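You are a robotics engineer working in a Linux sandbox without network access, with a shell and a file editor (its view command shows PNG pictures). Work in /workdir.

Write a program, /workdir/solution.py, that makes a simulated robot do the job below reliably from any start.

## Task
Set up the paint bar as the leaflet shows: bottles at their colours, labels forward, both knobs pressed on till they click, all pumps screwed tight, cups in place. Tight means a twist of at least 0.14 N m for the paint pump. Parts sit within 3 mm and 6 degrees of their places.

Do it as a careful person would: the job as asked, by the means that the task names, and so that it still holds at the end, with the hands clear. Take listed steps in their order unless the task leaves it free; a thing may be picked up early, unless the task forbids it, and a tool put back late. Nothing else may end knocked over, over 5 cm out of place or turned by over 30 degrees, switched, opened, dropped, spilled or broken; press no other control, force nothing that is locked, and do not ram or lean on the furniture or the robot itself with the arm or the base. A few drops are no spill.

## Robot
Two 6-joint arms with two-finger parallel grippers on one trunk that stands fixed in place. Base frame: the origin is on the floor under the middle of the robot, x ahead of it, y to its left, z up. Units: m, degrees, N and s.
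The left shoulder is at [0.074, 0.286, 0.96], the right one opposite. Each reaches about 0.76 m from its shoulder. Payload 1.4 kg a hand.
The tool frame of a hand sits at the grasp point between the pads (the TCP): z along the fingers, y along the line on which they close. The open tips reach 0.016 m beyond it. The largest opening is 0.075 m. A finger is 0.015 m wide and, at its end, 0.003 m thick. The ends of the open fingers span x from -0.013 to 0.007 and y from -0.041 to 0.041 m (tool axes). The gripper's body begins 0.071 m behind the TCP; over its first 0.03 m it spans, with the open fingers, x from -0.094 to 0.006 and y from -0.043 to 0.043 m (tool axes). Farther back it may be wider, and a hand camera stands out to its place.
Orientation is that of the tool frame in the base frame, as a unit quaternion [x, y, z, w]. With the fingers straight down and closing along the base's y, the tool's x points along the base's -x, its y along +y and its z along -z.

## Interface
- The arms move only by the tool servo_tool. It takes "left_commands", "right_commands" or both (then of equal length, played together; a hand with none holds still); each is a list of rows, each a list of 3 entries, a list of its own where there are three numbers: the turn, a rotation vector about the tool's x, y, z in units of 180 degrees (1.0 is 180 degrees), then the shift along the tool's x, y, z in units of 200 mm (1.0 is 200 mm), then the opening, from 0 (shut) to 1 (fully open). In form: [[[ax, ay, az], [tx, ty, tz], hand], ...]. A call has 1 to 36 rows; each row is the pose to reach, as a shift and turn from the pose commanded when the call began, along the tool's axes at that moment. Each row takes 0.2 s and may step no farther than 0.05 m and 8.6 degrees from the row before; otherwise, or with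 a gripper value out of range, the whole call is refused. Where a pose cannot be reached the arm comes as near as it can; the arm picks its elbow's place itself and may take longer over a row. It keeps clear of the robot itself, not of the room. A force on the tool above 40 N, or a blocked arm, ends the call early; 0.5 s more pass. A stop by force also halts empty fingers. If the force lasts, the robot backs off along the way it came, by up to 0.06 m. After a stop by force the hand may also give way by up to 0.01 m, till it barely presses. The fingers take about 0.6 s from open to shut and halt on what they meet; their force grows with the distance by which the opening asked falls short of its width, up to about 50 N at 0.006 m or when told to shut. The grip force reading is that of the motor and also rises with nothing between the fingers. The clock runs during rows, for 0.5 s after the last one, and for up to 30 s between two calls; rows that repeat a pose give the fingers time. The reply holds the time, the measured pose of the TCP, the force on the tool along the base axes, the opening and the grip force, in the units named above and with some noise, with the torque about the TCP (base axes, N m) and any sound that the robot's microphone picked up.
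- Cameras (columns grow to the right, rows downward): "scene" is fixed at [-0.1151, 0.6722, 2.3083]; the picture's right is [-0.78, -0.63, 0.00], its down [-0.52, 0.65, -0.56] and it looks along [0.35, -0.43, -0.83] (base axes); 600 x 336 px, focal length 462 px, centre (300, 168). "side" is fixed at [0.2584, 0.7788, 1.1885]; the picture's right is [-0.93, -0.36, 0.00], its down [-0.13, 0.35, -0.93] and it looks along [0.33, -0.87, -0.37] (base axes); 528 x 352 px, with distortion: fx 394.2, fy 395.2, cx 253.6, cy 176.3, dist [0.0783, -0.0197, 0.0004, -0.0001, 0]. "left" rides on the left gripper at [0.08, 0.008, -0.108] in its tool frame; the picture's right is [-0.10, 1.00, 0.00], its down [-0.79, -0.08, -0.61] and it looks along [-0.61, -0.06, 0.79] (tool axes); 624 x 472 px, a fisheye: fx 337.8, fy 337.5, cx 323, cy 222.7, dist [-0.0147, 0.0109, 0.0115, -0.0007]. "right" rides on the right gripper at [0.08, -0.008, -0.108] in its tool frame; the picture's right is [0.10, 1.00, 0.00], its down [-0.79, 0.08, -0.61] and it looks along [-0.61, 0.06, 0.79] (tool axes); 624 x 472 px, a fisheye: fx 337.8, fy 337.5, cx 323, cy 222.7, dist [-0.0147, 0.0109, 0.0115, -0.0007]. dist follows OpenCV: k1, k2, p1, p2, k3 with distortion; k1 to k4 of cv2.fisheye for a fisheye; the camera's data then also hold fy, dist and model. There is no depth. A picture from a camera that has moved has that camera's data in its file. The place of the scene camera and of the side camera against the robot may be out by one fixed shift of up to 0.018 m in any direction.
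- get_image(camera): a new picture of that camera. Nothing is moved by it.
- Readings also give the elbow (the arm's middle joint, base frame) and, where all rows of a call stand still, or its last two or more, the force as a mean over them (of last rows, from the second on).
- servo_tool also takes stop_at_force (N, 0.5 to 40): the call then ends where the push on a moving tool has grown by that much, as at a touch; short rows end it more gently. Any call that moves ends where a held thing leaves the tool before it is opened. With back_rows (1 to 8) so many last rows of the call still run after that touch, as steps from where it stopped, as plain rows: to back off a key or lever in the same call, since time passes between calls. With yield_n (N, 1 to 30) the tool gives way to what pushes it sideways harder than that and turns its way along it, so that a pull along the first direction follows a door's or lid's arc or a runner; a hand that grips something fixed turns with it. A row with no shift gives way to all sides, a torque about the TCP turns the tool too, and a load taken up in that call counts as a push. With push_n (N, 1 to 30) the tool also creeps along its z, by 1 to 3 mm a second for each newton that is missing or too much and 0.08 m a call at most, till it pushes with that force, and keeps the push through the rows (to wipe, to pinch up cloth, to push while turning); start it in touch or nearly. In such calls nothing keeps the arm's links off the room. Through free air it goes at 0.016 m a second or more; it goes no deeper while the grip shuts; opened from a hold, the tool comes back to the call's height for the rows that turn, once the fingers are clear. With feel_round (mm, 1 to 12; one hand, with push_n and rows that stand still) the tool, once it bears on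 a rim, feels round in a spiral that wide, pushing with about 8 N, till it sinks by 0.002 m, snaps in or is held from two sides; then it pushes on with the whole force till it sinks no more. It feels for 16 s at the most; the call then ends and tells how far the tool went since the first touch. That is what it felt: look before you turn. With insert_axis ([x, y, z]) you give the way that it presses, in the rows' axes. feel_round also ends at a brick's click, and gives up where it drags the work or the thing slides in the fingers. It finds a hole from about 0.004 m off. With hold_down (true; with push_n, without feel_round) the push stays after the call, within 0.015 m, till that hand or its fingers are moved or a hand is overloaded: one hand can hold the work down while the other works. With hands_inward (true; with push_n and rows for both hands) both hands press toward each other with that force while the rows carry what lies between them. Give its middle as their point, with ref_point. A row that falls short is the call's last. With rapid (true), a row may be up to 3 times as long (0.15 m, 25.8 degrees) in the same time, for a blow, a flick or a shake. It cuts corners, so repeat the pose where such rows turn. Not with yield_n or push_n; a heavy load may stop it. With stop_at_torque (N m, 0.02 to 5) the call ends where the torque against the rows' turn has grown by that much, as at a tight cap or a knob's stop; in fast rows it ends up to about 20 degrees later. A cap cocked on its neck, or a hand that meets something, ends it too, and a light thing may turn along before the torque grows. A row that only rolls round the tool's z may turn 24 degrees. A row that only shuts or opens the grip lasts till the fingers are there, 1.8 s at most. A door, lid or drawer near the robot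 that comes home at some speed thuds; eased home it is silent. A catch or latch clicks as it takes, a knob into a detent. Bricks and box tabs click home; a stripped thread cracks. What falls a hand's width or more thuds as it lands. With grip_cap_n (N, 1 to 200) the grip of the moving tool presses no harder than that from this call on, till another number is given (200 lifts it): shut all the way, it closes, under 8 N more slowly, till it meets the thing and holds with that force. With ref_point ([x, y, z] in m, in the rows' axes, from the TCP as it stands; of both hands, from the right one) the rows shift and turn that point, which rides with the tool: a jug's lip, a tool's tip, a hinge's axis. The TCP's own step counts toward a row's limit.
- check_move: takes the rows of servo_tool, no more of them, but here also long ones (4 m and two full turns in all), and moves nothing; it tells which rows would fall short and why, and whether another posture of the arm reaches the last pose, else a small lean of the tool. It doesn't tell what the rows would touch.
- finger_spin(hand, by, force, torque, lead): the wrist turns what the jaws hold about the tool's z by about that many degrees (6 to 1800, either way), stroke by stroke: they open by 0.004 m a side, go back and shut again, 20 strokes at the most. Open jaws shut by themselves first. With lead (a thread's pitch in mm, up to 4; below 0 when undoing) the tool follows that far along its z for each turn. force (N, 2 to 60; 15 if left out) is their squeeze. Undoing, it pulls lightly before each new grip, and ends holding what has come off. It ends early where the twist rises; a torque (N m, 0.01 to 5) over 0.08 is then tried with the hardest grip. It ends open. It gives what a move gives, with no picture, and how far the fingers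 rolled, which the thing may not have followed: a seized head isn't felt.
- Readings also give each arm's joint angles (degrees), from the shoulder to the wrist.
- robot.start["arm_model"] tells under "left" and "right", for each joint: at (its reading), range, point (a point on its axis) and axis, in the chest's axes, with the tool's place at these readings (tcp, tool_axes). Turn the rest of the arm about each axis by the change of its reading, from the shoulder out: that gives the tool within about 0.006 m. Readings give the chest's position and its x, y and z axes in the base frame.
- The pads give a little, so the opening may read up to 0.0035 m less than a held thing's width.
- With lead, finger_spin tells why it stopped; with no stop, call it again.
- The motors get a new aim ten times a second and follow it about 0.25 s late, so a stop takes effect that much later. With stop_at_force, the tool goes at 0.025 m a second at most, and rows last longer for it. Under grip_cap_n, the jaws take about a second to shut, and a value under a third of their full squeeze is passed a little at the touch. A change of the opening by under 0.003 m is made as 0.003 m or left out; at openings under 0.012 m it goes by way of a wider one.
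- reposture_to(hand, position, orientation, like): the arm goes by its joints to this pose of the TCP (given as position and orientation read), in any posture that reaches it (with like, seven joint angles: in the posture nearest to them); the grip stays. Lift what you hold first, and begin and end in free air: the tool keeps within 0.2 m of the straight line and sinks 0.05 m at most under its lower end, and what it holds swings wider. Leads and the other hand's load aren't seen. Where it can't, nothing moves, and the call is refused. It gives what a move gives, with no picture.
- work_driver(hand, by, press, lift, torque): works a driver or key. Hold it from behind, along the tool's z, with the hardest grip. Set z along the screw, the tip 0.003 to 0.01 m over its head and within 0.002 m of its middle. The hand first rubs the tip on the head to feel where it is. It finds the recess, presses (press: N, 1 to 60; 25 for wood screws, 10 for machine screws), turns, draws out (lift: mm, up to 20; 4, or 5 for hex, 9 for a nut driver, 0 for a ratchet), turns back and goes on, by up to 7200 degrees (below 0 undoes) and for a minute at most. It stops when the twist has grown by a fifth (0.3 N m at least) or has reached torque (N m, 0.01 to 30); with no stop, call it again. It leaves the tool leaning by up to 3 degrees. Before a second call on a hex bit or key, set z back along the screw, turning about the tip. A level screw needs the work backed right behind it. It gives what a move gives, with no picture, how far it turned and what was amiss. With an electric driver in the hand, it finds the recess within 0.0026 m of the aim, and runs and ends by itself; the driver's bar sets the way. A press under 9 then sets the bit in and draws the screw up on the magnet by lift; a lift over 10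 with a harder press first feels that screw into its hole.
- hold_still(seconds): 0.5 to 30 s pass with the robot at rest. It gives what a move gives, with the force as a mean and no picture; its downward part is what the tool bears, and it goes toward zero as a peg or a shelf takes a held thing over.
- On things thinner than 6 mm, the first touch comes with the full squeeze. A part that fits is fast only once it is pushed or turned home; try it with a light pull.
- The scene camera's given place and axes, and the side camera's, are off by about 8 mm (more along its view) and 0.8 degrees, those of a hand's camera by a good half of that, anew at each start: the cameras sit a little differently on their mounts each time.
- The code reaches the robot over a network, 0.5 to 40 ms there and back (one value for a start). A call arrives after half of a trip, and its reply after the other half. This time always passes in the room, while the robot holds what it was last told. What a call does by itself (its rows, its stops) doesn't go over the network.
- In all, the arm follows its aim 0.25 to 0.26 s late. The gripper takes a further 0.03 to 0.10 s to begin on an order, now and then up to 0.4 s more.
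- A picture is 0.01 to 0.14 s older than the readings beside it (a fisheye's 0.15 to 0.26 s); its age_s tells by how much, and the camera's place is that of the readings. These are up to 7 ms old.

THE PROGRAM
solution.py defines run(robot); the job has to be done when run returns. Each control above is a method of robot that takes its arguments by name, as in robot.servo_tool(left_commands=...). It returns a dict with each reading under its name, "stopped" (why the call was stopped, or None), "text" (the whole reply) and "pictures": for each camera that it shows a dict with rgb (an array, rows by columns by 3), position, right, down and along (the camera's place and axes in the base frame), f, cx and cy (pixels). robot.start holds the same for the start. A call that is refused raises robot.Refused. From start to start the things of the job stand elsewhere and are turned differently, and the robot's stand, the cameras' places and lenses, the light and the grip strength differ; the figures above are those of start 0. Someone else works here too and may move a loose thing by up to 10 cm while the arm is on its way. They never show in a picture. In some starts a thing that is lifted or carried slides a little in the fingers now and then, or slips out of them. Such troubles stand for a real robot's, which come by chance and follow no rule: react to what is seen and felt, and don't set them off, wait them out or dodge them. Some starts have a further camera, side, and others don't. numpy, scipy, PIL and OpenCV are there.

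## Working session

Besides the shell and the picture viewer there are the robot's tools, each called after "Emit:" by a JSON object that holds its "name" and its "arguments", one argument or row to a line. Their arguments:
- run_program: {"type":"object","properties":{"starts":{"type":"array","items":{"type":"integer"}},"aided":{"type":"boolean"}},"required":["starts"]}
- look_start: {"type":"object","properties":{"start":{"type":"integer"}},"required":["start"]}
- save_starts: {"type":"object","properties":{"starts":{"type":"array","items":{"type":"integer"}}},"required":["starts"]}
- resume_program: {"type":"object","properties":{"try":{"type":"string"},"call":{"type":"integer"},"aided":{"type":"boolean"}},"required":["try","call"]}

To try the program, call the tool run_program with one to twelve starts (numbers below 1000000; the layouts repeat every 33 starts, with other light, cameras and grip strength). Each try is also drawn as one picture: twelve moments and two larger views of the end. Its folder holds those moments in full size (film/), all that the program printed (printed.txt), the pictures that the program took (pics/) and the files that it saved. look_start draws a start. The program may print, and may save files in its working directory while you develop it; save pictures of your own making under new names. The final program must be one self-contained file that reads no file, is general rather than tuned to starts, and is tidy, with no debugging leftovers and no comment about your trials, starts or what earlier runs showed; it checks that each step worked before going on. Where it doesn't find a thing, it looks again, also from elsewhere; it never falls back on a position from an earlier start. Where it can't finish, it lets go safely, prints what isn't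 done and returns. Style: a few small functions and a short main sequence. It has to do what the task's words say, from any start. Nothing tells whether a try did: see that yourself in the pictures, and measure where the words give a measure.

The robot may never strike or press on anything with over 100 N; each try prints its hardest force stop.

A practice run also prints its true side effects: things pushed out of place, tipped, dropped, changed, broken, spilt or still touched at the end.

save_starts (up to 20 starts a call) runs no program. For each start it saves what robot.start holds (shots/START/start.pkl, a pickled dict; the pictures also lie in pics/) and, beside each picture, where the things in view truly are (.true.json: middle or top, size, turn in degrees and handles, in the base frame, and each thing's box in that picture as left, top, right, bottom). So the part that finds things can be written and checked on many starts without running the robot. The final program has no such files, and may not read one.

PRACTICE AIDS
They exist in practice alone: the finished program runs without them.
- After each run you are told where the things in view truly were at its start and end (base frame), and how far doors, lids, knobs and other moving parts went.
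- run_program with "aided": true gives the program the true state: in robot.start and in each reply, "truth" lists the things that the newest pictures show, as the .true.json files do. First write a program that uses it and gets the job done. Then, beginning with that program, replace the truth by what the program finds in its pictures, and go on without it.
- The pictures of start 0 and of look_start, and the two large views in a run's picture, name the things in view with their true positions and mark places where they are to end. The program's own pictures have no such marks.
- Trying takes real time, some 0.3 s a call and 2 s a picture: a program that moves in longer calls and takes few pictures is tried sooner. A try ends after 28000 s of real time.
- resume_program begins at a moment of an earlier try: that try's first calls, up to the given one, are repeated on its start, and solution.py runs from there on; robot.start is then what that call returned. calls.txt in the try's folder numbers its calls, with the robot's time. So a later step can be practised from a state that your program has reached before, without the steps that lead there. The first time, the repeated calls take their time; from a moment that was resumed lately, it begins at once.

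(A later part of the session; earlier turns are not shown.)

```bash
cd /workdir; cat src/15_paints.py src/20_shapes.py src/22_body.py src/25_kinds.py
```

```text
# ---------------------------------------------------------------- colours

# Mean and spread of each paint against the table top: red over green, blue over green, brightness (as logs).
PAINTS = {
    "table": ((0.0, 0.0, -0.1), (0.03, 0.03, 0.22)),
    "tray": ((0.31, -0.22, -0.55), (0.045, 0.05, 0.22)),
    "wood": ((0.31, -0.33, -0.3), (0.05, 0.07, 0.32)),
    "slate": ((0.06, 0.055, -0.55), (0.035, 0.035, 0.33)),
    "cup": ((0.11, -0.02, -0.25), (0.05, 0.04, 0.25)),
    "teal": ((-0.55, 0.0, -0.6), (0.2, 0.07, 0.3)),
    "black": ((0.07, 0.03, -1.1), (0.05, 0.05, 0.35)),
    "white": ((0.1, 0.0, 0.17), (0.035, 0.035, 0.27)),
    "yellow": ((0.25, -1.4, -0.4), (0.08, 0.3, 0.35)),
    "red": ((1.05, -0.1, -0.75), (0.22, 0.1, 0.3)),
    "blue": ((-0.3, 0.66, -0.65), (0.15, 0.15, 0.3)),
    "steel": ((0.18, -0.11, -0.42), (0.09, 0.12, 0.3)),
}
PAINT = {name: k for k, name in enumerate(PAINTS)}
PAINT_MEAN, PAINT_SPREAD = np.array(list(PAINTS.values()), np.float32).swapaxes(0, 1)


def tint(rgb, table):
    c = np.log((rgb / table + 0.1) / 1.1)
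    return np.stack([c[..., 0] - c[..., 1], c[..., 2] - c[..., 1], c.mean(-1)], -1)


def strangeness(tints, paint):
    return (((tints - PAINT_MEAN[paint]) / PAINT_SPREAD[paint]) ** 2).sum(-1)


def table_colour(rgb):
    """The table top's colour, told from the rest by its hue against the grey of the hand."""
    pixels = rgb.reshape(-1, 3)[::7] + 1.0
    logs = np.log(pixels / (rgb[395:465, 260:360].mean((0, 1)) + 1))
    hues = logs[:, ::2] - logs[:, 1:2]
    match = (abs(hues - (-0.11, -0.03)) < (0.06, 0.08)).all(1) & (pixels[:, 1] > 70)
    return np.median(pixels[match] if match.any() else pixels, 0)


# ---------------------------------------------------------------- shapes of the things

class Prism:
    """An upright prism over a rounded rectangle, sized in millimetres. With no height it is a
    mark on a face: a patch of paint or, with no paint, the rim of a hollow."""

    def __init__(self, paint, length, width, z0, z1, x=0.0, y=0.0, corner=0.0, flare=0.0, crisp=False):
        self.paint, self.crisp = paint, crisp
        self.middle, self.half = np.array([x, y]) / 1e3, np.array([length, width]) / 2e3
        self.z0, self.z1, self.corner, self.flare = z0 / 1e3, z1 / 1e3, corner / 1e3, flare / 2e3
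        self.round = self.corner >= self.half.min()
        self.rim, self.normals = self.outline()

    def support(self, normals):
        return self.middle + np.sign(normals) * (self.half - self.corner) + self.corner * normals

    def outline(self):
        if self.round:
            angles = np.linspace(0, 2 * np.pi, int(12 + 900 * self.corner), endpoint=False)
            normals = np.stack([np.cos(angles), np.sin(angles)], 1)
            return self.middle + self.corner * normals, normals
        points, normals = [], []
        for normal in np.array([[1.0, 0], [0, 1], [-1, 0], [0, -1]]):
            along = normal[::-1] * (self.half - self.corner)
            count = int(1 + 25 * np.sqrt(2 * norm(along)))
            points += [self.middle + normal * self.half + s * along for s in (np.arange(count) + 0.5) * 2 / count - 1]
            normals += [normal] * count
        return np.array(points), np.array(normals)

    def ring(self, z, grow=0.0):
        spread = grow + self.flare * (z - self.z0) / max(self.z1 - self.z0, 1e-9)
        return np.c_[self.rim + spread * self.normals, np.full(len(self.rim), z)]

    def limbs(self, eye):
        """The two upright outlines as seen from the eye: points, tangents, outward normals."""
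        slope = self.flare / (self.z1 - self.z0)
        shares = (np.arange(count := int(2 + 130 * (self.z1 - self.z0))) + 0.5) / count
        for turn in (1, -1):
            foot = self.middle
            for _ in range(3):
                sight = eye[:2] - foot
                tilt = np.clip(slope * (eye[2] - self.z0) / max(norm(sight), 1e-6), -1, 1)
                normal = rot(2, turn * np.arccos(tilt))[:2, :2] @ unit(sight)
                foot = self.support(normal)
            up = np.r_[self.flare * normal, self.z1 - self.z0]
            if abs(tilt) < 0.9:
                yield np.r_[foot, self.z0] + np.outer(shares, up), unit(up), np.r_[normal, 0]

    def edges(self, eye):
        """What the eye sees of it: (points, tangents, outward directions, paint inside or None)."""
        out = np.c_[self.normals, 0 * self.normals[:, 0]]
        along = np.cross(UP, out)
        if self.z0 == self.z1:
            if eye[2] > self.z1:
                yield self.ring(self.z1), along, out if self.paint else -out, self.paint
            return
        for z, way in ((self.z1, UP), (self.z0, -UP)):
            points = self.ring(z)
            wall = ((eye - points) * (out - UP * self.flare / (self.z1 - self.z0))).sum(1) > 0
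            if (eye - points[0]) @ way <= 0:
                yield points[wall], along[wall], way, self.paint
                continue
            yield points[~wall], along[~wall], out[~wall], self.paint
            if self.crisp and z == self.z1:
                wall &= (unit(eye - points) * out).sum(1) * (self.z1 - self.z0) > 0.007 * norm(eye - points, axis=1)
                yield points[wall], along[wall], out[wall], None
        for limb in self.limbs(eye):
            yield *limb, self.paint

    def distance(self, points):
        flare = self.flare * np.clip((points[..., 2] - self.z0) / (self.z1 - self.z0), 0, 1)
        d = abs(points[..., :2] - self.middle) - (self.half - self.corner)
        side = norm(np.maximum(d, 0), axis=-1) + np.minimum(d.max(-1), 0) - self.corner - flare
        end = np.maximum(self.z0 - points[..., 2], points[..., 2] - self.z1)
        return np.hypot(np.maximum(side, 0), np.maximum(end, 0)) + np.minimum(np.maximum(side, end), 0)

    def hides(self, eye, points):
        """Which of the points lie behind it, seen from the eye."""
        ray = points - eye + 1e-9
        half = self.half - 0.0005 - (0 if self.round else 0.3 * self.corner)
        low, high = np.r_[self.middle - half, self.z0 + 0.0005], np.r_[self.middle + half, self.z1 - 0.0005]
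        a, b = (low - eye) / ray, (high - eye) / ray
        enter, leave = np.minimum(a, b).max(1), np.maximum(a, b).min(1)
        if self.round:
            square = (ray[:, :2] ** 2).sum(1)
            nearest = ray[:, :2] @ (self.middle - eye[:2]) / square
            miss = norm(eye[:2] + nearest[:, None] * ray[:, :2] - self.middle, axis=1)
            chord = np.sqrt(np.maximum(half[0] ** 2 - miss ** 2, 0) / square)
            enter, leave = np.maximum(enter, nearest - chord), np.minimum(leave, nearest + chord)
        return np.maximum(enter, 0) < np.minimum(leave, 1)


def rod(paint, width, z0, z1, x=0.0, y=0.0, flare=0.0):
    return Prism(paint, width, width, z0, z1, x, y, width / 2, flare)


class Shape:
    """Solids and marks make the outline that is sought in pictures; bulges only take up room."""

    def __init__(self, solids, marks=(), bulges=()):
        self.solids, self.marks, self.bulk = solids, marks, (*solids, *bulges)
        self.skin = corners = np.concatenate([s.ring(z)[::2] for s in self.bulk for z in np.linspace(s.z0, s.z1, int(2 + 25 * (s.z1 - s.z0)))])
        self.centre = (corners.min(0) + corners.max(0)) / 2
        self.half = (corners.max(0) - corners.min(0)) / 2

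    def edges(self, eye):
        parts = [e for prism in (*self.solids, *self.marks) for e in prism.edges(eye)]
        points, tangents, outwards = (np.concatenate([np.broadcast_to(e[k], e[0].shape) for e in parts]) for k in range(3))
        paints = np.concatenate([np.full(len(e[0]), PAINT.get(e[3], -1)) for e in parts])
        return points, tangents, outwards, paints

    def distance(self, points):
        return np.min([s.distance(points) for s in self.bulk], 0)

    def hides(self, eye, points):
        return np.any([s.hides(eye, points) for s in self.solids], 0)


class Fingers:
    """The outline of the two fingers as the hand's own camera sees it."""

    LINES = (((5.2, 3.5, 14), (5.2, 6.35, -2), (0, 1, 0), 8), ((5.2, 6.7, -8), (5.3, 19.05, -38), (0, 1, 0), 8),
             ((-4.8, 0, 13), (-11.8, 0, 6), (0, -1, 0), 8), ((-19.7, 0.3, -2), (-40.5, 1.7, -25), (0, -1, 0), 8),
             ((5.2, 0.7, 15.7), (5.2, 2, 15.7), (0.5, 0, 1), 2))

    def __init__(self, width):
        self.width, self.centre, self.half = width, np.zeros(3), np.zeros(3)

    def edges(self, eye):
        rows = [np.array([(a + share * np.subtract(b, a)) / 1e3 + (0, self.width / 2, 0), unit(np.subtract(b, a)), out]) * (1, way, 1)
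                for a, b, out, count in self.LINES for share in np.linspace(0.12, 0.88, count) for way in (1, -1)]
        return *np.swapaxes(rows, 0, 1), np.full(len(rows), PAINT["black"])

    def hides(self, eye, points):
        return np.zeros(len(points), bool)


COLOURS = ("white", "yellow", "red", "blue")
STATIONS = (-99, -33, 33, 99)
POSTS = (-143, 143)
BACK_ROW, FRONT_ROW = 31, -27.5

BASE = Shape(
    [Prism("wood", 312, 134, 2, 24, crisp=True)]
    + [rod("steel", width, z0, z1, x, BACK_ROW) for x in POSTS for width, z0, z1 in ((11.6, 24, 117.5), (7.7, 117.5, 151))],
    [Prism(None, 49.4, 49.4, 24, 24, x, BACK_ROW) for x in STATIONS]
    + [Prism(None, 262, 48.6, 24, 24, 0, FRONT_ROW)]
    + [Prism(colour, 40, 10.4, 24, 24, x, -59) for colour, x in zip(COLOURS, STATIONS)])
BOTTLES = {colour: Shape([Prism(colour, 47.2, 47.2, 0, 106, corner=3), rod(colour, 22, 106, 136)], [rod(None, 18, 136, 136)])
           for colour in COLOURS}
PLATE = Shape([Prism("wood", 306, 42, 0, 8, crisp=True)],
              [rod(None, 28, 8, 8, x) for x in STATIONS] + [rod(None, 8.4, 8, 8, x) for x in POSTS])
RAIL = Shape([Prism("slate", 260, 46, 0, 16, crisp=True)], [rod(None, 34, 16, 16, x) for x in STATIONS])
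CUP = Shape([rod("cup", 30, 0, 31.5, flare=8.6)])
KNOB = Shape([rod("teal", 18.4, -14.5, 14.5)])
PUMP = Shape([rod("white", 6, -107.5, -40), rod("white", 12, -33, -9), rod("black", 33, -9, 9),
              rod("black", 9, 9, 24.5), rod("black", 21, 24.5, 35.3)], bulges=[Prism("black", 20, 9, 26, 35, 17.5)])
RACK = Shape([Prism("wood", 292, 40, 97.5, 105, crisp=True)] + [Prism("wood", 8, 40, 0, 97.5, x) for x in (-142, 142)],
             [rod(None, 15.4, 105, 105, x) for x in (-109, -36.3, 36.3, 109)])
TRAY = Shape([Prism("tray", 330, 250, 0, 6, crisp=True), Prism("wood", 8, 250, 6, 16, 163)])
LEAFLET = Shape([Prism("white", 300, 424, -2, 0, 150, crisp=True)])


# ---------------------------------------------------------------- the robot's own bulk, as balls

def string_of_balls(a, b, radius, count):
    return np.c_[np.linspace(a, b, count), np.full(count, radius)] / 1e3


FINGER_BALLS = np.concatenate([
    string_of_balls((6 - radius, radius, z), (back + radius, radius, z), radius, count)
    for z, back, radius, count in ((14, -5, 2, 2), (8, -12, 2.5, 3), (1, -19, 3, 4), (-8, -28, 4, 4),
                                   (-19, -39, 6.5, 4), (-33, -54, 9.5, 4), (-52, -94, 13, 4))])
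HAND_BALLS = np.concatenate(
    [string_of_balls((-12, y, -76), (-76, y, -76), 21, 3) for y in (-28, 0, 28)]
    + [string_of_balls((-44, 0, -112), (-44, 0, -166), 33, 3), string_of_balls((10, 0, -108), (60, 0, -122), 18, 3),
       string_of_balls((84, -8, -118), (84, 8, -118), 20, 2)])


def hand_balls(width):
    """Centres in the tool frame, and radii."""
    finger = FINGER_BALLS + np.multiply.outer(width, (0, 0.5, 0, 0))[..., None, :]
    body = np.broadcast_to(HAND_BALLS, finger.shape[:-2] + HAND_BALLS.shape)
    return np.concatenate([finger, finger * (1, -1, 1, 1), body], -2)


def arm_balls(side, q, width):
    """Centres of the balls of the hand and the arm at these joint angles, and their radii."""
    axes, points, tool = chain(side, q)
    hand = hand_balls(width)
    elbow, wrist, centre = points[..., 2, :], points[..., 3, :], points[..., 4, :]
    links = [(centre - share * axes[..., 4, :], 0.034) for share in (0.035, 0.065)] + [((wrist + centre) / 2, 0.04)]
    links += [(wrist + share * (elbow - wrist), 0.045) for share in np.linspace(0, 1, 6)]
    links += [(elbow + share * (points[..., 1, :] - elbow), 0.05) for share in (0.14, 0.28)]
    centres = np.concatenate([apply(tool, hand[..., :3]), np.stack([link[0] for link in links], -2)], -2)
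    return centres, np.r_[hand_balls(0)[:, 3], [link[1] for link in links]]


class Balls:
    """An arm as something that is in the way or hides things."""

    def __init__(self, centres, radii):
        self.centres, self.radii = centres, radii
        low, high = (centres - radii[:, None]).min(0), (centres + radii[:, None]).max(0)
        self.centre, self.half = (low + high) / 2, (high - low) / 2

    def distance(self, points):
        return (cdist(points, self.centres) - self.radii).min(-1)

    def hides(self, eye, points):
        rays, centres = points - eye, self.centres - eye
        along = np.clip(rays @ centres.T / (rays ** 2).sum(1)[:, None], 0, 1)
        return (norm(along[..., None] * rays[:, None] - centres, axis=-1) < self.radii + 0.001).any(1)


TRUNK = Shape([Prism(None, 400, 960, 500, 905, -45)] + [rod(None, 150, 905, 1030, 60, 300 * way) for way in SIDES.values()])
TABLE_TOP = Shape([Prism(None, 1000, 2400, -60, 0, 500)])
ROOMY = 0.04


def clearance(solids, centres, radii=0.0):
    """How far each ball is from the solids, up to what counts as roomy."""
    flat, reach = centres.reshape(-1, 3), np.broadcast_to(radii, centres.shape[:-1]).ravel()
    free = np.full(len(flat), ROOMY)
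    for shape, T in solids:
        near = np.flatnonzero(abs(flat[:, 2] - apply(T, shape.centre)[2]) < abs(T[2, :3]) @ shape.half + reach + ROOMY)
        local = apply(inv(T), flat[near])
        close = (abs(local - shape.centre) - shape.half).max(1) < reach[near] + free[near]
        if close.any():
            near = near[close]
            free[near] = np.minimum(free[near], shape.distance(local[close]) - reach[near])
    return free.reshape(centres.shape[:-1])


def unhidden(eye, points, solids):
    """Which of the points the eye sees past the solids."""
    seen = np.ones(len(points), bool)
    for shape, T in solids:
        rays, centre = points[seen] - eye, apply(T, shape.centre) - eye
        if (norm(np.cross(unit(rays), centre), axis=1) < norm(shape.half)).any():
            seen[seen] = ~shape.hides(apply(inv(T), eye), apply(inv(T), points[seen]))
    return seen


def turns(count, span=360):
    return at(yaw=rad(span) * np.arange(count) / count)


def lying(z, lean=90):
    return pose(rot(1, rad(lean)), (0, 0, z))


# A kind of thing: how many there are, groups of poses in which it may rest (but for x and y), a point that
# shows a telling paint, how many places to try, the edge support that proves it, how far it may lean
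# (degrees), how far to the left of the base it is laid out, and its weight (N).
Kind = namedtuple("Kind", "shape number rests key seeds proof lean sides weight", defaults=[0.0])
TABLE, TRAY_TOP = 0.74, 0.746
STANDING = at(z=0.743)
LEFT, RIGHT, MIDDLE = (0.0, 0.62), (-0.62, -0.08), (-0.25, 0.25)
KINDS = {
    "base": Kind(BASE, 1, [turns(72) @ at(z=TABLE)], ((33, -59, 24), "red"), 250, 0.4, 0.05, MIDDLE),
    "left tray": Kind(TRAY, 1, [turns(1) @ at(z=TABLE)], ((0, 0, 6), "tray"), 2000, 0.2, 0.05, (0.15, 0.5)),
    "right tray": Kind(TRAY, 1, [turns(1) @ at(z=TABLE)], ((0, 0, 6), "tray"), 2000, 0.2, 0.05, (-0.5, -0.15)),
    "rack": Kind(RACK, 1, [turns(36, 180) @ at(z=TRAY_TOP)], ((0, 0, 105), "wood"), 1200, 0.33, 0.2, RIGHT),
    **{colour: Kind(BOTTLES[colour], 1, [turns(6, 90) @ STANDING], ((0, 0, 80), colour), 1500 if colour == "white" else 200, 0.3, 0.5, LEFT, 2.7)
       for colour in COLOURS[::-1]},
    "plate": Kind(PLATE, 1, [turns(36, 180) @ at(z=0.753)], ((0, 0, 8), "wood"), 1500, 0.35, 1, RIGHT, 0.5),
    "rail": Kind(RAIL, 1, [turns(36, 180) @ STANDING], ((0, 0, 16), "slate"), 900, 0.35, 1.5, (-0.15, 0.6), 1.0),
    "leaflet": Kind(LEAFLET, 1, [turns(1) @ lying(TABLE, -65)], ((10, 0, 0), "white"), 2000, 0.2, 4, MIDDLE),
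    "cup": Kind(CUP, 4, [turns(1) @ STANDING], ((0, 0, 20), "cup"), 3000, 0.4, 3, LEFT),
    "knob": Kind(KNOB, 2, [turns(9, 180) @ lying(0.754), turns(1) @ at(z=0.76)], ((0, 0, 0), "teal"), 150, 0.5, 2, RIGHT),
    "pump": Kind(PUMP, 4, [turns(36) @ lying(0.76), turns(1) @ at(z=0.86), turns(6) @ lying(0.856, 15)], ((0, 0, 0), "black"), 500, 0.33, 5, RIGHT, 0.25),
}
```

```bash
cd /workdir; cat src/30_views.py src/40_belief.py src/50_finding.py
```

```text
# ---------------------------------------------------------------- pictures

def hand_parts(width):
    """The corners of the hand's convex parts in the tool frame: three for each finger, then the body."""
    slices = ((0.016, -0.002, 0.003), (-0.010, -0.026, 0.007), (-0.035, -0.050, 0.017), (-0.058, -0.094, 0.024))
    rings = [[(x, y, z) for x in (back, 0.007) for y in (width / 2, width / 2 + thick)] for z, back, thick in slices]
    parts = [np.array(a + b) * [1, way, 1] for way in (1, -1) for a, b in zip(rings, rings[1:])]
    return parts + [np.stack(grid((-0.094, 0.006), (-0.048, 0, 0.048), (-0.057, -0.09, -0.13)), 1)]


class View:
    """A picture of a hand camera, with the camera's pose and a mask of what its own hand leaves free."""

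    def __init__(self, picture, width, mount):
        self.rgb, self.dist = np.ascontiguousarray(picture["rgb"]), picture["dist"]
        self.focal, self.middle = np.array([picture["f"], picture["fy"]]), np.array([picture["cx"], picture["cy"]])
        self.camera, self.table = np.eye(4), np.full(3, 140.0)
        self.free = np.zeros(self.rgb.shape[:2], np.uint8)
        self.free[3:-3, 3:-3] = 1
        for part in hand_parts(width) if mount is not None else ():
            corners = apply(inv(mount), part)
            outline = cv2.convexHull(self.project((corners + corners[:, None]).reshape(-1, 3)).astype(np.int32))
            cv2.fillConvexPoly(self.free, outline, 0)
            cv2.polylines(self.free, [outline], True, 0, 7)

    def project(self, points):
        radius = np.hypot(points[..., 0], points[..., 1]) + 1e-9
        angle = np.minimum(np.arctan2(radius, points[..., 2]), 1.4)
        stretch = angle * np.polyval([*self.dist[::-1], 1], angle * angle) / radius
        return self.middle + self.focal * points[..., :2] * stretch[..., None]

    def pixels(self, points):
        return self.project(apply(inv(self.camera), points))

    def index(self, pixels):
        height, width = self.free.shape
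        return np.clip(pixels[..., 1] + 0.5, 0, height - 1).astype(int), np.clip(pixels[..., 0] + 0.5, 0, width - 1).astype(int)

    def shows(self, pixels):
        return self.free[self.index(pixels)] > 0

    def sees(self, points, others):
        """Which of the points the picture shows, with these shapes at these poses in the way."""
        seen = self.shows(self.pixels(points))
        seen[seen] = unhidden(self.camera[:3, 3], points[seen], others)
        return seen

    def colours(self, pixels):
        flat = pixels.reshape(len(pixels), -1, 2).astype(np.float32)
        found = cv2.remap(self.rgb, flat, None, cv2.INTER_LINEAR, borderMode=cv2.BORDER_REPLICATE)
        return found.reshape(pixels.shape[:-1] + (3,)).astype(np.float32)

    @cached_property
    def chances(self):
        """For each paint, how likely each pixel shows it (0 to 255, at half size)."""
        tints = tint(cv2.resize(self.rgb, None, fx=0.5, fy=0.5, interpolation=cv2.INTER_AREA) / np.float32(self.table), np.float32(1))
        likely = np.stack([(1 + strangeness(tints, k) / 8) ** -5.5 / PAINT_SPREAD[k].prod() for k in PAINT.values()], -1)
        return (255 * likely / (likely.sum(-1, keepdims=True) + 3)).astype(np.uint8)

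    def votes(self, points, paints):
        """How well the picture agrees that the points have these paints, and whether it shows them at all."""
        rows, columns = self.index(self.pixels(points))
        shown = self.free[rows, columns]
        return self.chances[rows // 2, columns // 2, paints] * shown / 255, shown

    def edges_near(self, pixels, normals, paints, reach):
        """The best edges across each normal: their offsets in pixels, and their merits from 0 to 1."""
        steps = np.arange(-reach - 3, reach + 4)
        line = pixels[:, None] + steps[:, None] * normals[:, None]
        sideways = np.array([-2.0, -1, 0, 1, 2])[:, None, None] * (normals[:, ::-1] * [1, -1])[:, None, None]
        colours = self.colours(line[:, None] + sideways).mean(1)
        change = norm(colours[:, 2:] - colours[:, :-2], axis=-1)
        before, here, after = change[:, 1:-3], change[:, 2:-2], change[:, 3:-1]
        inner, outer = tint(colours[:, 1:-5], self.table), tint(colours[:, 5:-1], self.table)
        contrast = np.minimum(norm((inner - outer) * [2, 2, 1], axis=-1), 2.5 * here / (colours[:, 3:-3].mean(-1) + 25))
        merits = contrast ** 2 / (contrast ** 2 + 0.15 ** 2) * (here >= before) * (here > after) * self.shows(line[:, 3:-3])
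        inside = np.minimum(strangeness(inner, paints[:, None]), strangeness(tint(colours[:, :-6], self.table), paints[:, None]))
        alike = np.exp(-norm((inner - outer)[..., :2], axis=-1) / 0.08)
        merits *= np.where(paints[:, None] < 0, 0.7, (1 - 0.5 * alike) / (1 + (inside / 14) ** 2))
        offsets = steps[3:-3] + np.clip((before - after) / (2 * (before + after - 2 * here) - 1e-6), -0.5, 0.5)
        best = np.argsort(-merits, 1)[:, :2 + reach // 4]
        return np.take_along_axis(offsets, best, 1), np.take_along_axis(merits, best, 1)

    def outline(self, shape, T, others=()):
        """The shape's visible edge points: pixels, normals, paints, and the shift along the normals for a nudge."""
        points, tangents, outwards, paints = shape.edges(apply(inv(T), self.camera[:3, 3]))
        seen = self.sees(apply(T, points), [(shape, T), *others])
        placed = apply(T, points[seen])
        pixels = self.pixels(placed)
        slopes = (self.pixels(placed[:, None] + 1e-5 * np.eye(3)) - pixels[:, None]) / 1e-5
        along, out = (np.einsum("ni,nij->nj", v[seen] @ T[:3, :3].T, slopes) for v in (tangents, outwards))
        normals = unit(along)[:, ::-1] * [1, -1]
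        normals *= np.where((normals * out).sum(1) < 0, -1, 1)[:, None]
        shifts = np.einsum("nij,nj->ni", slopes, normals)
        return pixels, normals, paints[seen], np.c_[np.cross(placed - T[:3, 3], shifts), shifts]


Fit = namedtuple("Fit", "pose information pull support count")
BLUR = 0.3


def best_step(offsets, merits, slopes, start, blur):
    """From many first guesses, the step that lays the outline on most edges."""
    tries, size = 40 if blur > 1 else 1, len(start)
    steps = start + np.random.default_rng(0).normal(size=(tries, size)) * np.linspace(0, 1.5, tries)[:, None]
    pairs = (slopes[:, :, None] * slopes[:, None]).reshape(len(slopes), -1)
    for width in np.geomspace(blur, 0.7, 9):
        near = merits * np.exp(-0.5 * ((offsets - ((steps - start) @ slopes.T)[..., None]) / width) ** 2)
        total = near.sum(-1) + 1e-9
        weights = np.minimum(total, 1) / (2 * width ** 2)
        aims = (near * offsets).sum(-1) / total + slopes @ start
        steps = np.linalg.solve((weights @ pairs).reshape(-1, size, size) + np.eye(size), ((weights * aims) @ slopes)[..., None])[..., 0]
    best = np.argmax(near.max(-1).sum(1) - 0.5 * (steps ** 2).sum(1))
    return steps[best], near[best].max(-1), aims[best]


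def fit(view, shape, guess, doubt, others=()):
    """Lays the shape's outline on the picture's edges, near a guess of the given covariance.
    The step is in units of that doubt; its last entry lets blur swell or shrink the outline."""
    values, vectors = np.linalg.eigh(doubt)
    root, step, reach = vectors * np.sqrt(np.maximum(values, 0)), np.zeros(7), 60
    while True:
        pixels, normals, paints, slopes = view.outline(shape, nudged(guess, root @ step[:6]), others)
        if len(pixels) < 8:
            return Fit(guess, np.zeros((6, 6)), np.zeros(6), 0.0, 0)
        reach = int(np.clip(3 * np.percentile(norm(slopes @ root, axis=1), 80), 3, max(reach // 2, 3)))
        offsets, merits = view.edges_near(pixels, normals, paints, reach)
        swell = np.full(len(pixels), BLUR)
        step, hits, aims = best_step(offsets - BLUR * step[6], merits, np.c_[slopes @ root, swell], step, max(reach / 4, 1))
        if reach == 3:
            weights = hits / (0.15 + 0.012 * len(hits))
            weighted = slopes.T * weights - np.outer(slopes.T @ weights, weights) / (weights.sum() + BLUR ** -2)
            return Fit(nudged(guess, root @ step[:6]), weighted @ slopes, weighted @ aims, hits.mean(), len(hits))


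# ---------------------------------------------------------------- what the robot believes

def spread(turn, shift):
    """The covariance of a nudge from its spreads in degrees and millimetres."""
    return np.diag(np.r_[rad(turn) * np.ones(3), np.array(shift) * np.ones(3) / 1e3]) ** 2


class Belief:
    """A Kalman filter over the errors of the joints, the cameras' mounts and the things' poses."""

    def __init__(self):
        self.cov, self.frames = np.zeros((0, 0)), []

    def enrol(self, frame, cov):
        frame.block = slice(len(self.cov), len(self.cov) + len(cov))
        self.cov = np.pad(self.cov, (0, len(cov)))
        self.frames.append(frame)
        self.loosen(frame, cov)

    def loosen(self, frame, cov, keep=1.0):
        """Adds doubt about a frame, and keeps the given share of its old error."""
        self.cov[frame.block] *= np.reshape(keep, (-1, 1))
        self.cov[:, frame.block] *= keep
        self.cov[frame.block, frame.block] += cov

    def doubt(self, slope):
        return slope @ self.cov @ slope.T

    def absorb(self, slope, doubt, found):
        gain = self.cov @ slope.T @ np.linalg.inv(np.eye(6) + found.information @ doubt)
        steps = gain @ found.pull
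        self.cov -= gain @ found.information @ slope @ self.cov
        self.cov = (self.cov + self.cov.T) / 2
        for frame in self.frames:
            frame.correct(steps[frame.block])


class Frame:
    """Something that rides on its parent, or stands in the room, at a pose that is not known exactly."""

    def __init__(self, belief, parent, local, cov):
        self.belief, self.parent, self.local = belief, parent, local
        belief.enrol(self, cov)

    @property
    def pose(self):
        return self.parent.pose @ self.local if self.parent else self.local

    def correct(self, step):
        self.local = nudged(self.local, step)

    def slope(self, point):
        """How the errors nudge a frame that rides on this one at the point."""
        slope = self.parent.slope(point) if self.parent else np.zeros((6, len(self.belief.cov)))
        R = self.parent.pose[:3, :3] if self.parent else np.eye(3)
        slope[:, self.block] += np.block([[R, 0 * R], [np.cross(R.T, point - self.pose[:3, 3]).T, R]])
        return slope

    def put(self, parent, T, cov):
        """Starts afresh at a pose in the room, with a doubt in the room's axes."""
        self.parent, self.local = parent, inv(parent.pose) @ T if parent else T
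        R = np.kron(np.eye(2), parent.pose[:3, :3] if parent else np.eye(3))
        self.belief.loosen(self, R.T @ cov @ R, keep=0.0)


class Joints:
    """Where an arm truly is: its stand and its joints' zeros are off, it sags, it has slack, and its turret has play."""

    ZERO, SAG = rad([0.3, 0.4, 0.4, 1.0, 1.6, 2.8]), rad([0, 0.06, 0.15, 0.4, 0.4, 0.1])
    SLACK, PLAY = rad(0.12), rad(0.14)

    def __init__(self, belief, side, q):
        self.belief, self.side, self.q, self.lag, self.errors = belief, side, q, 0.0, np.zeros(18)
        self.stand = Frame(belief, None, at(*shoulder(side)), spread(0.5, (6, 4, 3)))
        belief.enrol(self, np.diag(np.r_[self.ZERO, self.SAG, np.full(6, self.SLACK)]) ** 2)
        self.correct(0)

    def basis(self, q):
        return np.c_[np.eye(6), np.diag(weight_torques(self.side, q)), np.eye(6)]

    def correct(self, step):
        self.errors += step
        self.mix, self.foot = self.basis(self.q), self.stand.pose @ at(*-shoulder(self.side))
        self.bias = self.mix @ self.errors - self.lag * np.eye(6)[0]
        self.pose = self.place(self.q)

    def place(self, q):
        """The tool's true pose at these readings."""
        return self.foot @ forward(self.side, q + self.bias)

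    def solve(self, T):
        """The readings at which the tool truly has this pose."""
        return inverse(self.side, inv(self.foot) @ T) - self.bias

    def slope(self, point):
        slope = self.stand.slope(point)
        slope[:, self.block] = jacobian(self.side, self.q + self.bias, apply(inv(self.foot), point)) @ self.mix
        return slope

    def lag_at(self, q):
        return np.clip(self.lag + q[0] - self.q[0], -self.PLAY, self.PLAY)

    def stand_at(self, q, lag=None):
        """Takes a new reading; the farther the arm has moved, the less is left of its old slack."""
        keep = np.exp(-norm(q - self.q) / 1.5 - min(norm(q - self.q), 0.02))
        shares = np.r_[np.ones(12), np.full(6, keep)]
        self.belief.loosen(self, np.diag((1 - shares ** 2) * self.SLACK ** 2), shares)
        self.q, self.lag = q, self.lag_at(q) if lag is None else lag
        self.correct((shares - 1) * self.errors)


# ---------------------------------------------------------------- finding things

def probes(shape):
    """Points that should show the shape's paints, points round it that should not, and their weights."""
    rng, inside, outside = np.random.default_rng(0), {}, []
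    for prism in (*shape.solids, *shape.marks):
        if prism.paint in (None, "steel"):
            continue
        low = max(prism.z0, prism.z1 - 0.004) if prism.crisp else prism.z0
        points = np.c_[prism.middle + 0.75 * prism.half * rng.uniform(-1, 1, (40, 2)), rng.uniform(low, prism.z1, 40)]
        for mark in shape.marks if prism.crisp else ():
            if mark.round:
                points = points[norm(points[:, :2] - mark.middle, axis=1) > mark.corner + 0.002]
        inside.setdefault(prism.paint, []).extend(points[:int(4 + 16 / len(shape.solids) ** 2 + 80 * (2 * prism.half.max() + prism.z1 - low))])
        ring = np.concatenate([prism.ring(z, 0.007) for z in (low, (low + prism.z1) / 2, prism.z1)])
        ring = rng.permutation(ring[shape.distance(ring) > 0.006]) if len(ring) else ring
        outside += [(point, PAINT[prism.paint]) for point in ring[:int(5 + 24 / len(shape.solids) ** 2 + 120 * prism.half.max())]]
    rows = [(point, PAINT[paint], 1 / len(points) / len(inside)) for paint, points in inside.items() for point in points]
    rows += [(point, paint, -0.7 / len(outside)) for point, paint in outside]
    return [np.array(column) for column in zip(*rows)]


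def agreement(views, points, paints):
    votes, shown = np.sum([view.votes(points.astype(np.float32), paints) for view in views], 0)
    return votes / (shown + 0.3)


def distinct(poses, scores, count, shift, turn):
    """The indices of the best poses that differ from each other by this shift or turn."""
    kept, left = [], np.argsort(-scores)
    while len(left) and len(kept) < count:
        kept.append(left[0])
        same_turn = (np.einsum("nij,ij->n", poses[left, :3, :3], poses[left[0], :3, :3]) - 1) / 2 > np.cos(turn)
        left = left[~same_turn | (norm(poses[left, :3, 3] - poses[left[0], :3, 3], axis=1) > shift)]
    return kept


def hunches(views, kind, rests, spots, count):
    """Poses near the spots (x, y) at which the pictures' colours suit this kind of thing."""
    points, paints, weights = probes(kind.shape)
    keys, rng = apply(rests, np.array(kind.key[0]) / 1e3), np.random.default_rng(0)
    hits = agreement(views, np.c_[spots, np.full(len(spots), keys[0, 2])], PAINT[kind.key[1]])
    seeds = spots[[k for k in np.argsort(-hits)[:kind.seeds] if hits[k] > 0.15]]
    poses = (at(*seeds.T)[:, None] @ shifted(rests, keys * (-1, -1, 0))).reshape(-1, 4, 4)
    jitter = np.r_[rad([kind.lean ** 2 / 6, kind.lean ** 2 / 6, 3 + kind.lean]), 0.003, 0.003, min(kind.lean, 3) / 2e3]
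    for share, keep in ((4, 2500), (1, 6 * count), (1, 4 * count), (1, 3 * count), (1, 2 * count), (1, count)):
        if not len(poses):
            break
        scores = agreement(views, apply(poses, points[::share]), paints[::share]) @ weights[::share]
        poses = poses[np.argsort(-scores)[:keep] if share > 1 else distinct(poses, scores, keep, 0.014, rad(40))]
        if share == 1 and keep > count:
            steps = rng.normal(size=(24, 6)) * jitter * keep / count / 4 * (np.arange(24) > 0)[:, None]
            poses = nudged(np.tile(poses, (24, 1, 1)), np.repeat(steps, len(poses), 0))
    return poses


def label_sign(view, T, others):
    """Above zero where the bottle's front shows print, below where it is plain."""
    points = apply(T, np.stack(grid(np.linspace(-0.012, 0.012, 7), [-0.024], np.linspace(0.04, 0.072, 14)), 1))
    facing, seen = -T[:3, 1] @ unit(view.camera[:3, 3] - points[0]), view.sees(points, others).reshape(7, 14).all(1)
    if facing < 0.2 or seen.sum() < 3:
        return 0.0
    light = np.log(view.colours(view.pixels(points)).mean(-1) + 10).reshape(7, 14)[seen]
    return seen.mean() * facing * np.clip(np.median(abs(light[:, 2:] - light[:, :-2]).mean(1)) / 0.06 - 1, -1, 1)


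def hole_sign(view, T, others):
    """Above zero where the knob's lower end is dark in its middle, below where it is plain."""
    points = apply(T, np.concatenate([apply(turns(8), (radius, 0, -0.0145)) for radius in (0.0015, 0.0065)]))
    facing = -T[:3, 2] @ unit(view.camera[:3, 3] - points[0])
    if facing < 0.3 or not view.sees(points, others).all():
        return 0.0
    middle, rim = np.log(view.colours(view.pixels(points))[:, 1:].mean(-1) + 3).reshape(2, 8)
    return facing ** 2 * np.clip((np.median(rim) - middle.mean()) / 0.12 - 1, -1, 1)


def spout_sign(view, T, others):
    """Above zero where the pump's spout shows black, below where something else shows there."""
    points, eye = apply(T, np.linspace((0.015, 0, 0.031), (0.025, 0, 0.031), 5)), view.camera[:3, 3]
    seen = view.sees(points, others) & ~PUMP.hides(apply(inv(T), eye), apply(inv(T), 2 * points - eye))
    return (seen * (view.votes(points, PAINT["black"])[0] - 0.3)).mean()


# The ways round that the outline does not tell apart, and the sign that does.
SIGNS = {"knob": (pose(rot(0, [0, np.pi])), hole_sign), "pump": (turns(36), spout_sign), **dict.fromkeys(COLOURS, (turns(4), label_sign))}
FACES = {"knob": (0, 0, -1), **dict.fromkeys(COLOURS, (0, -1, 0))}
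```

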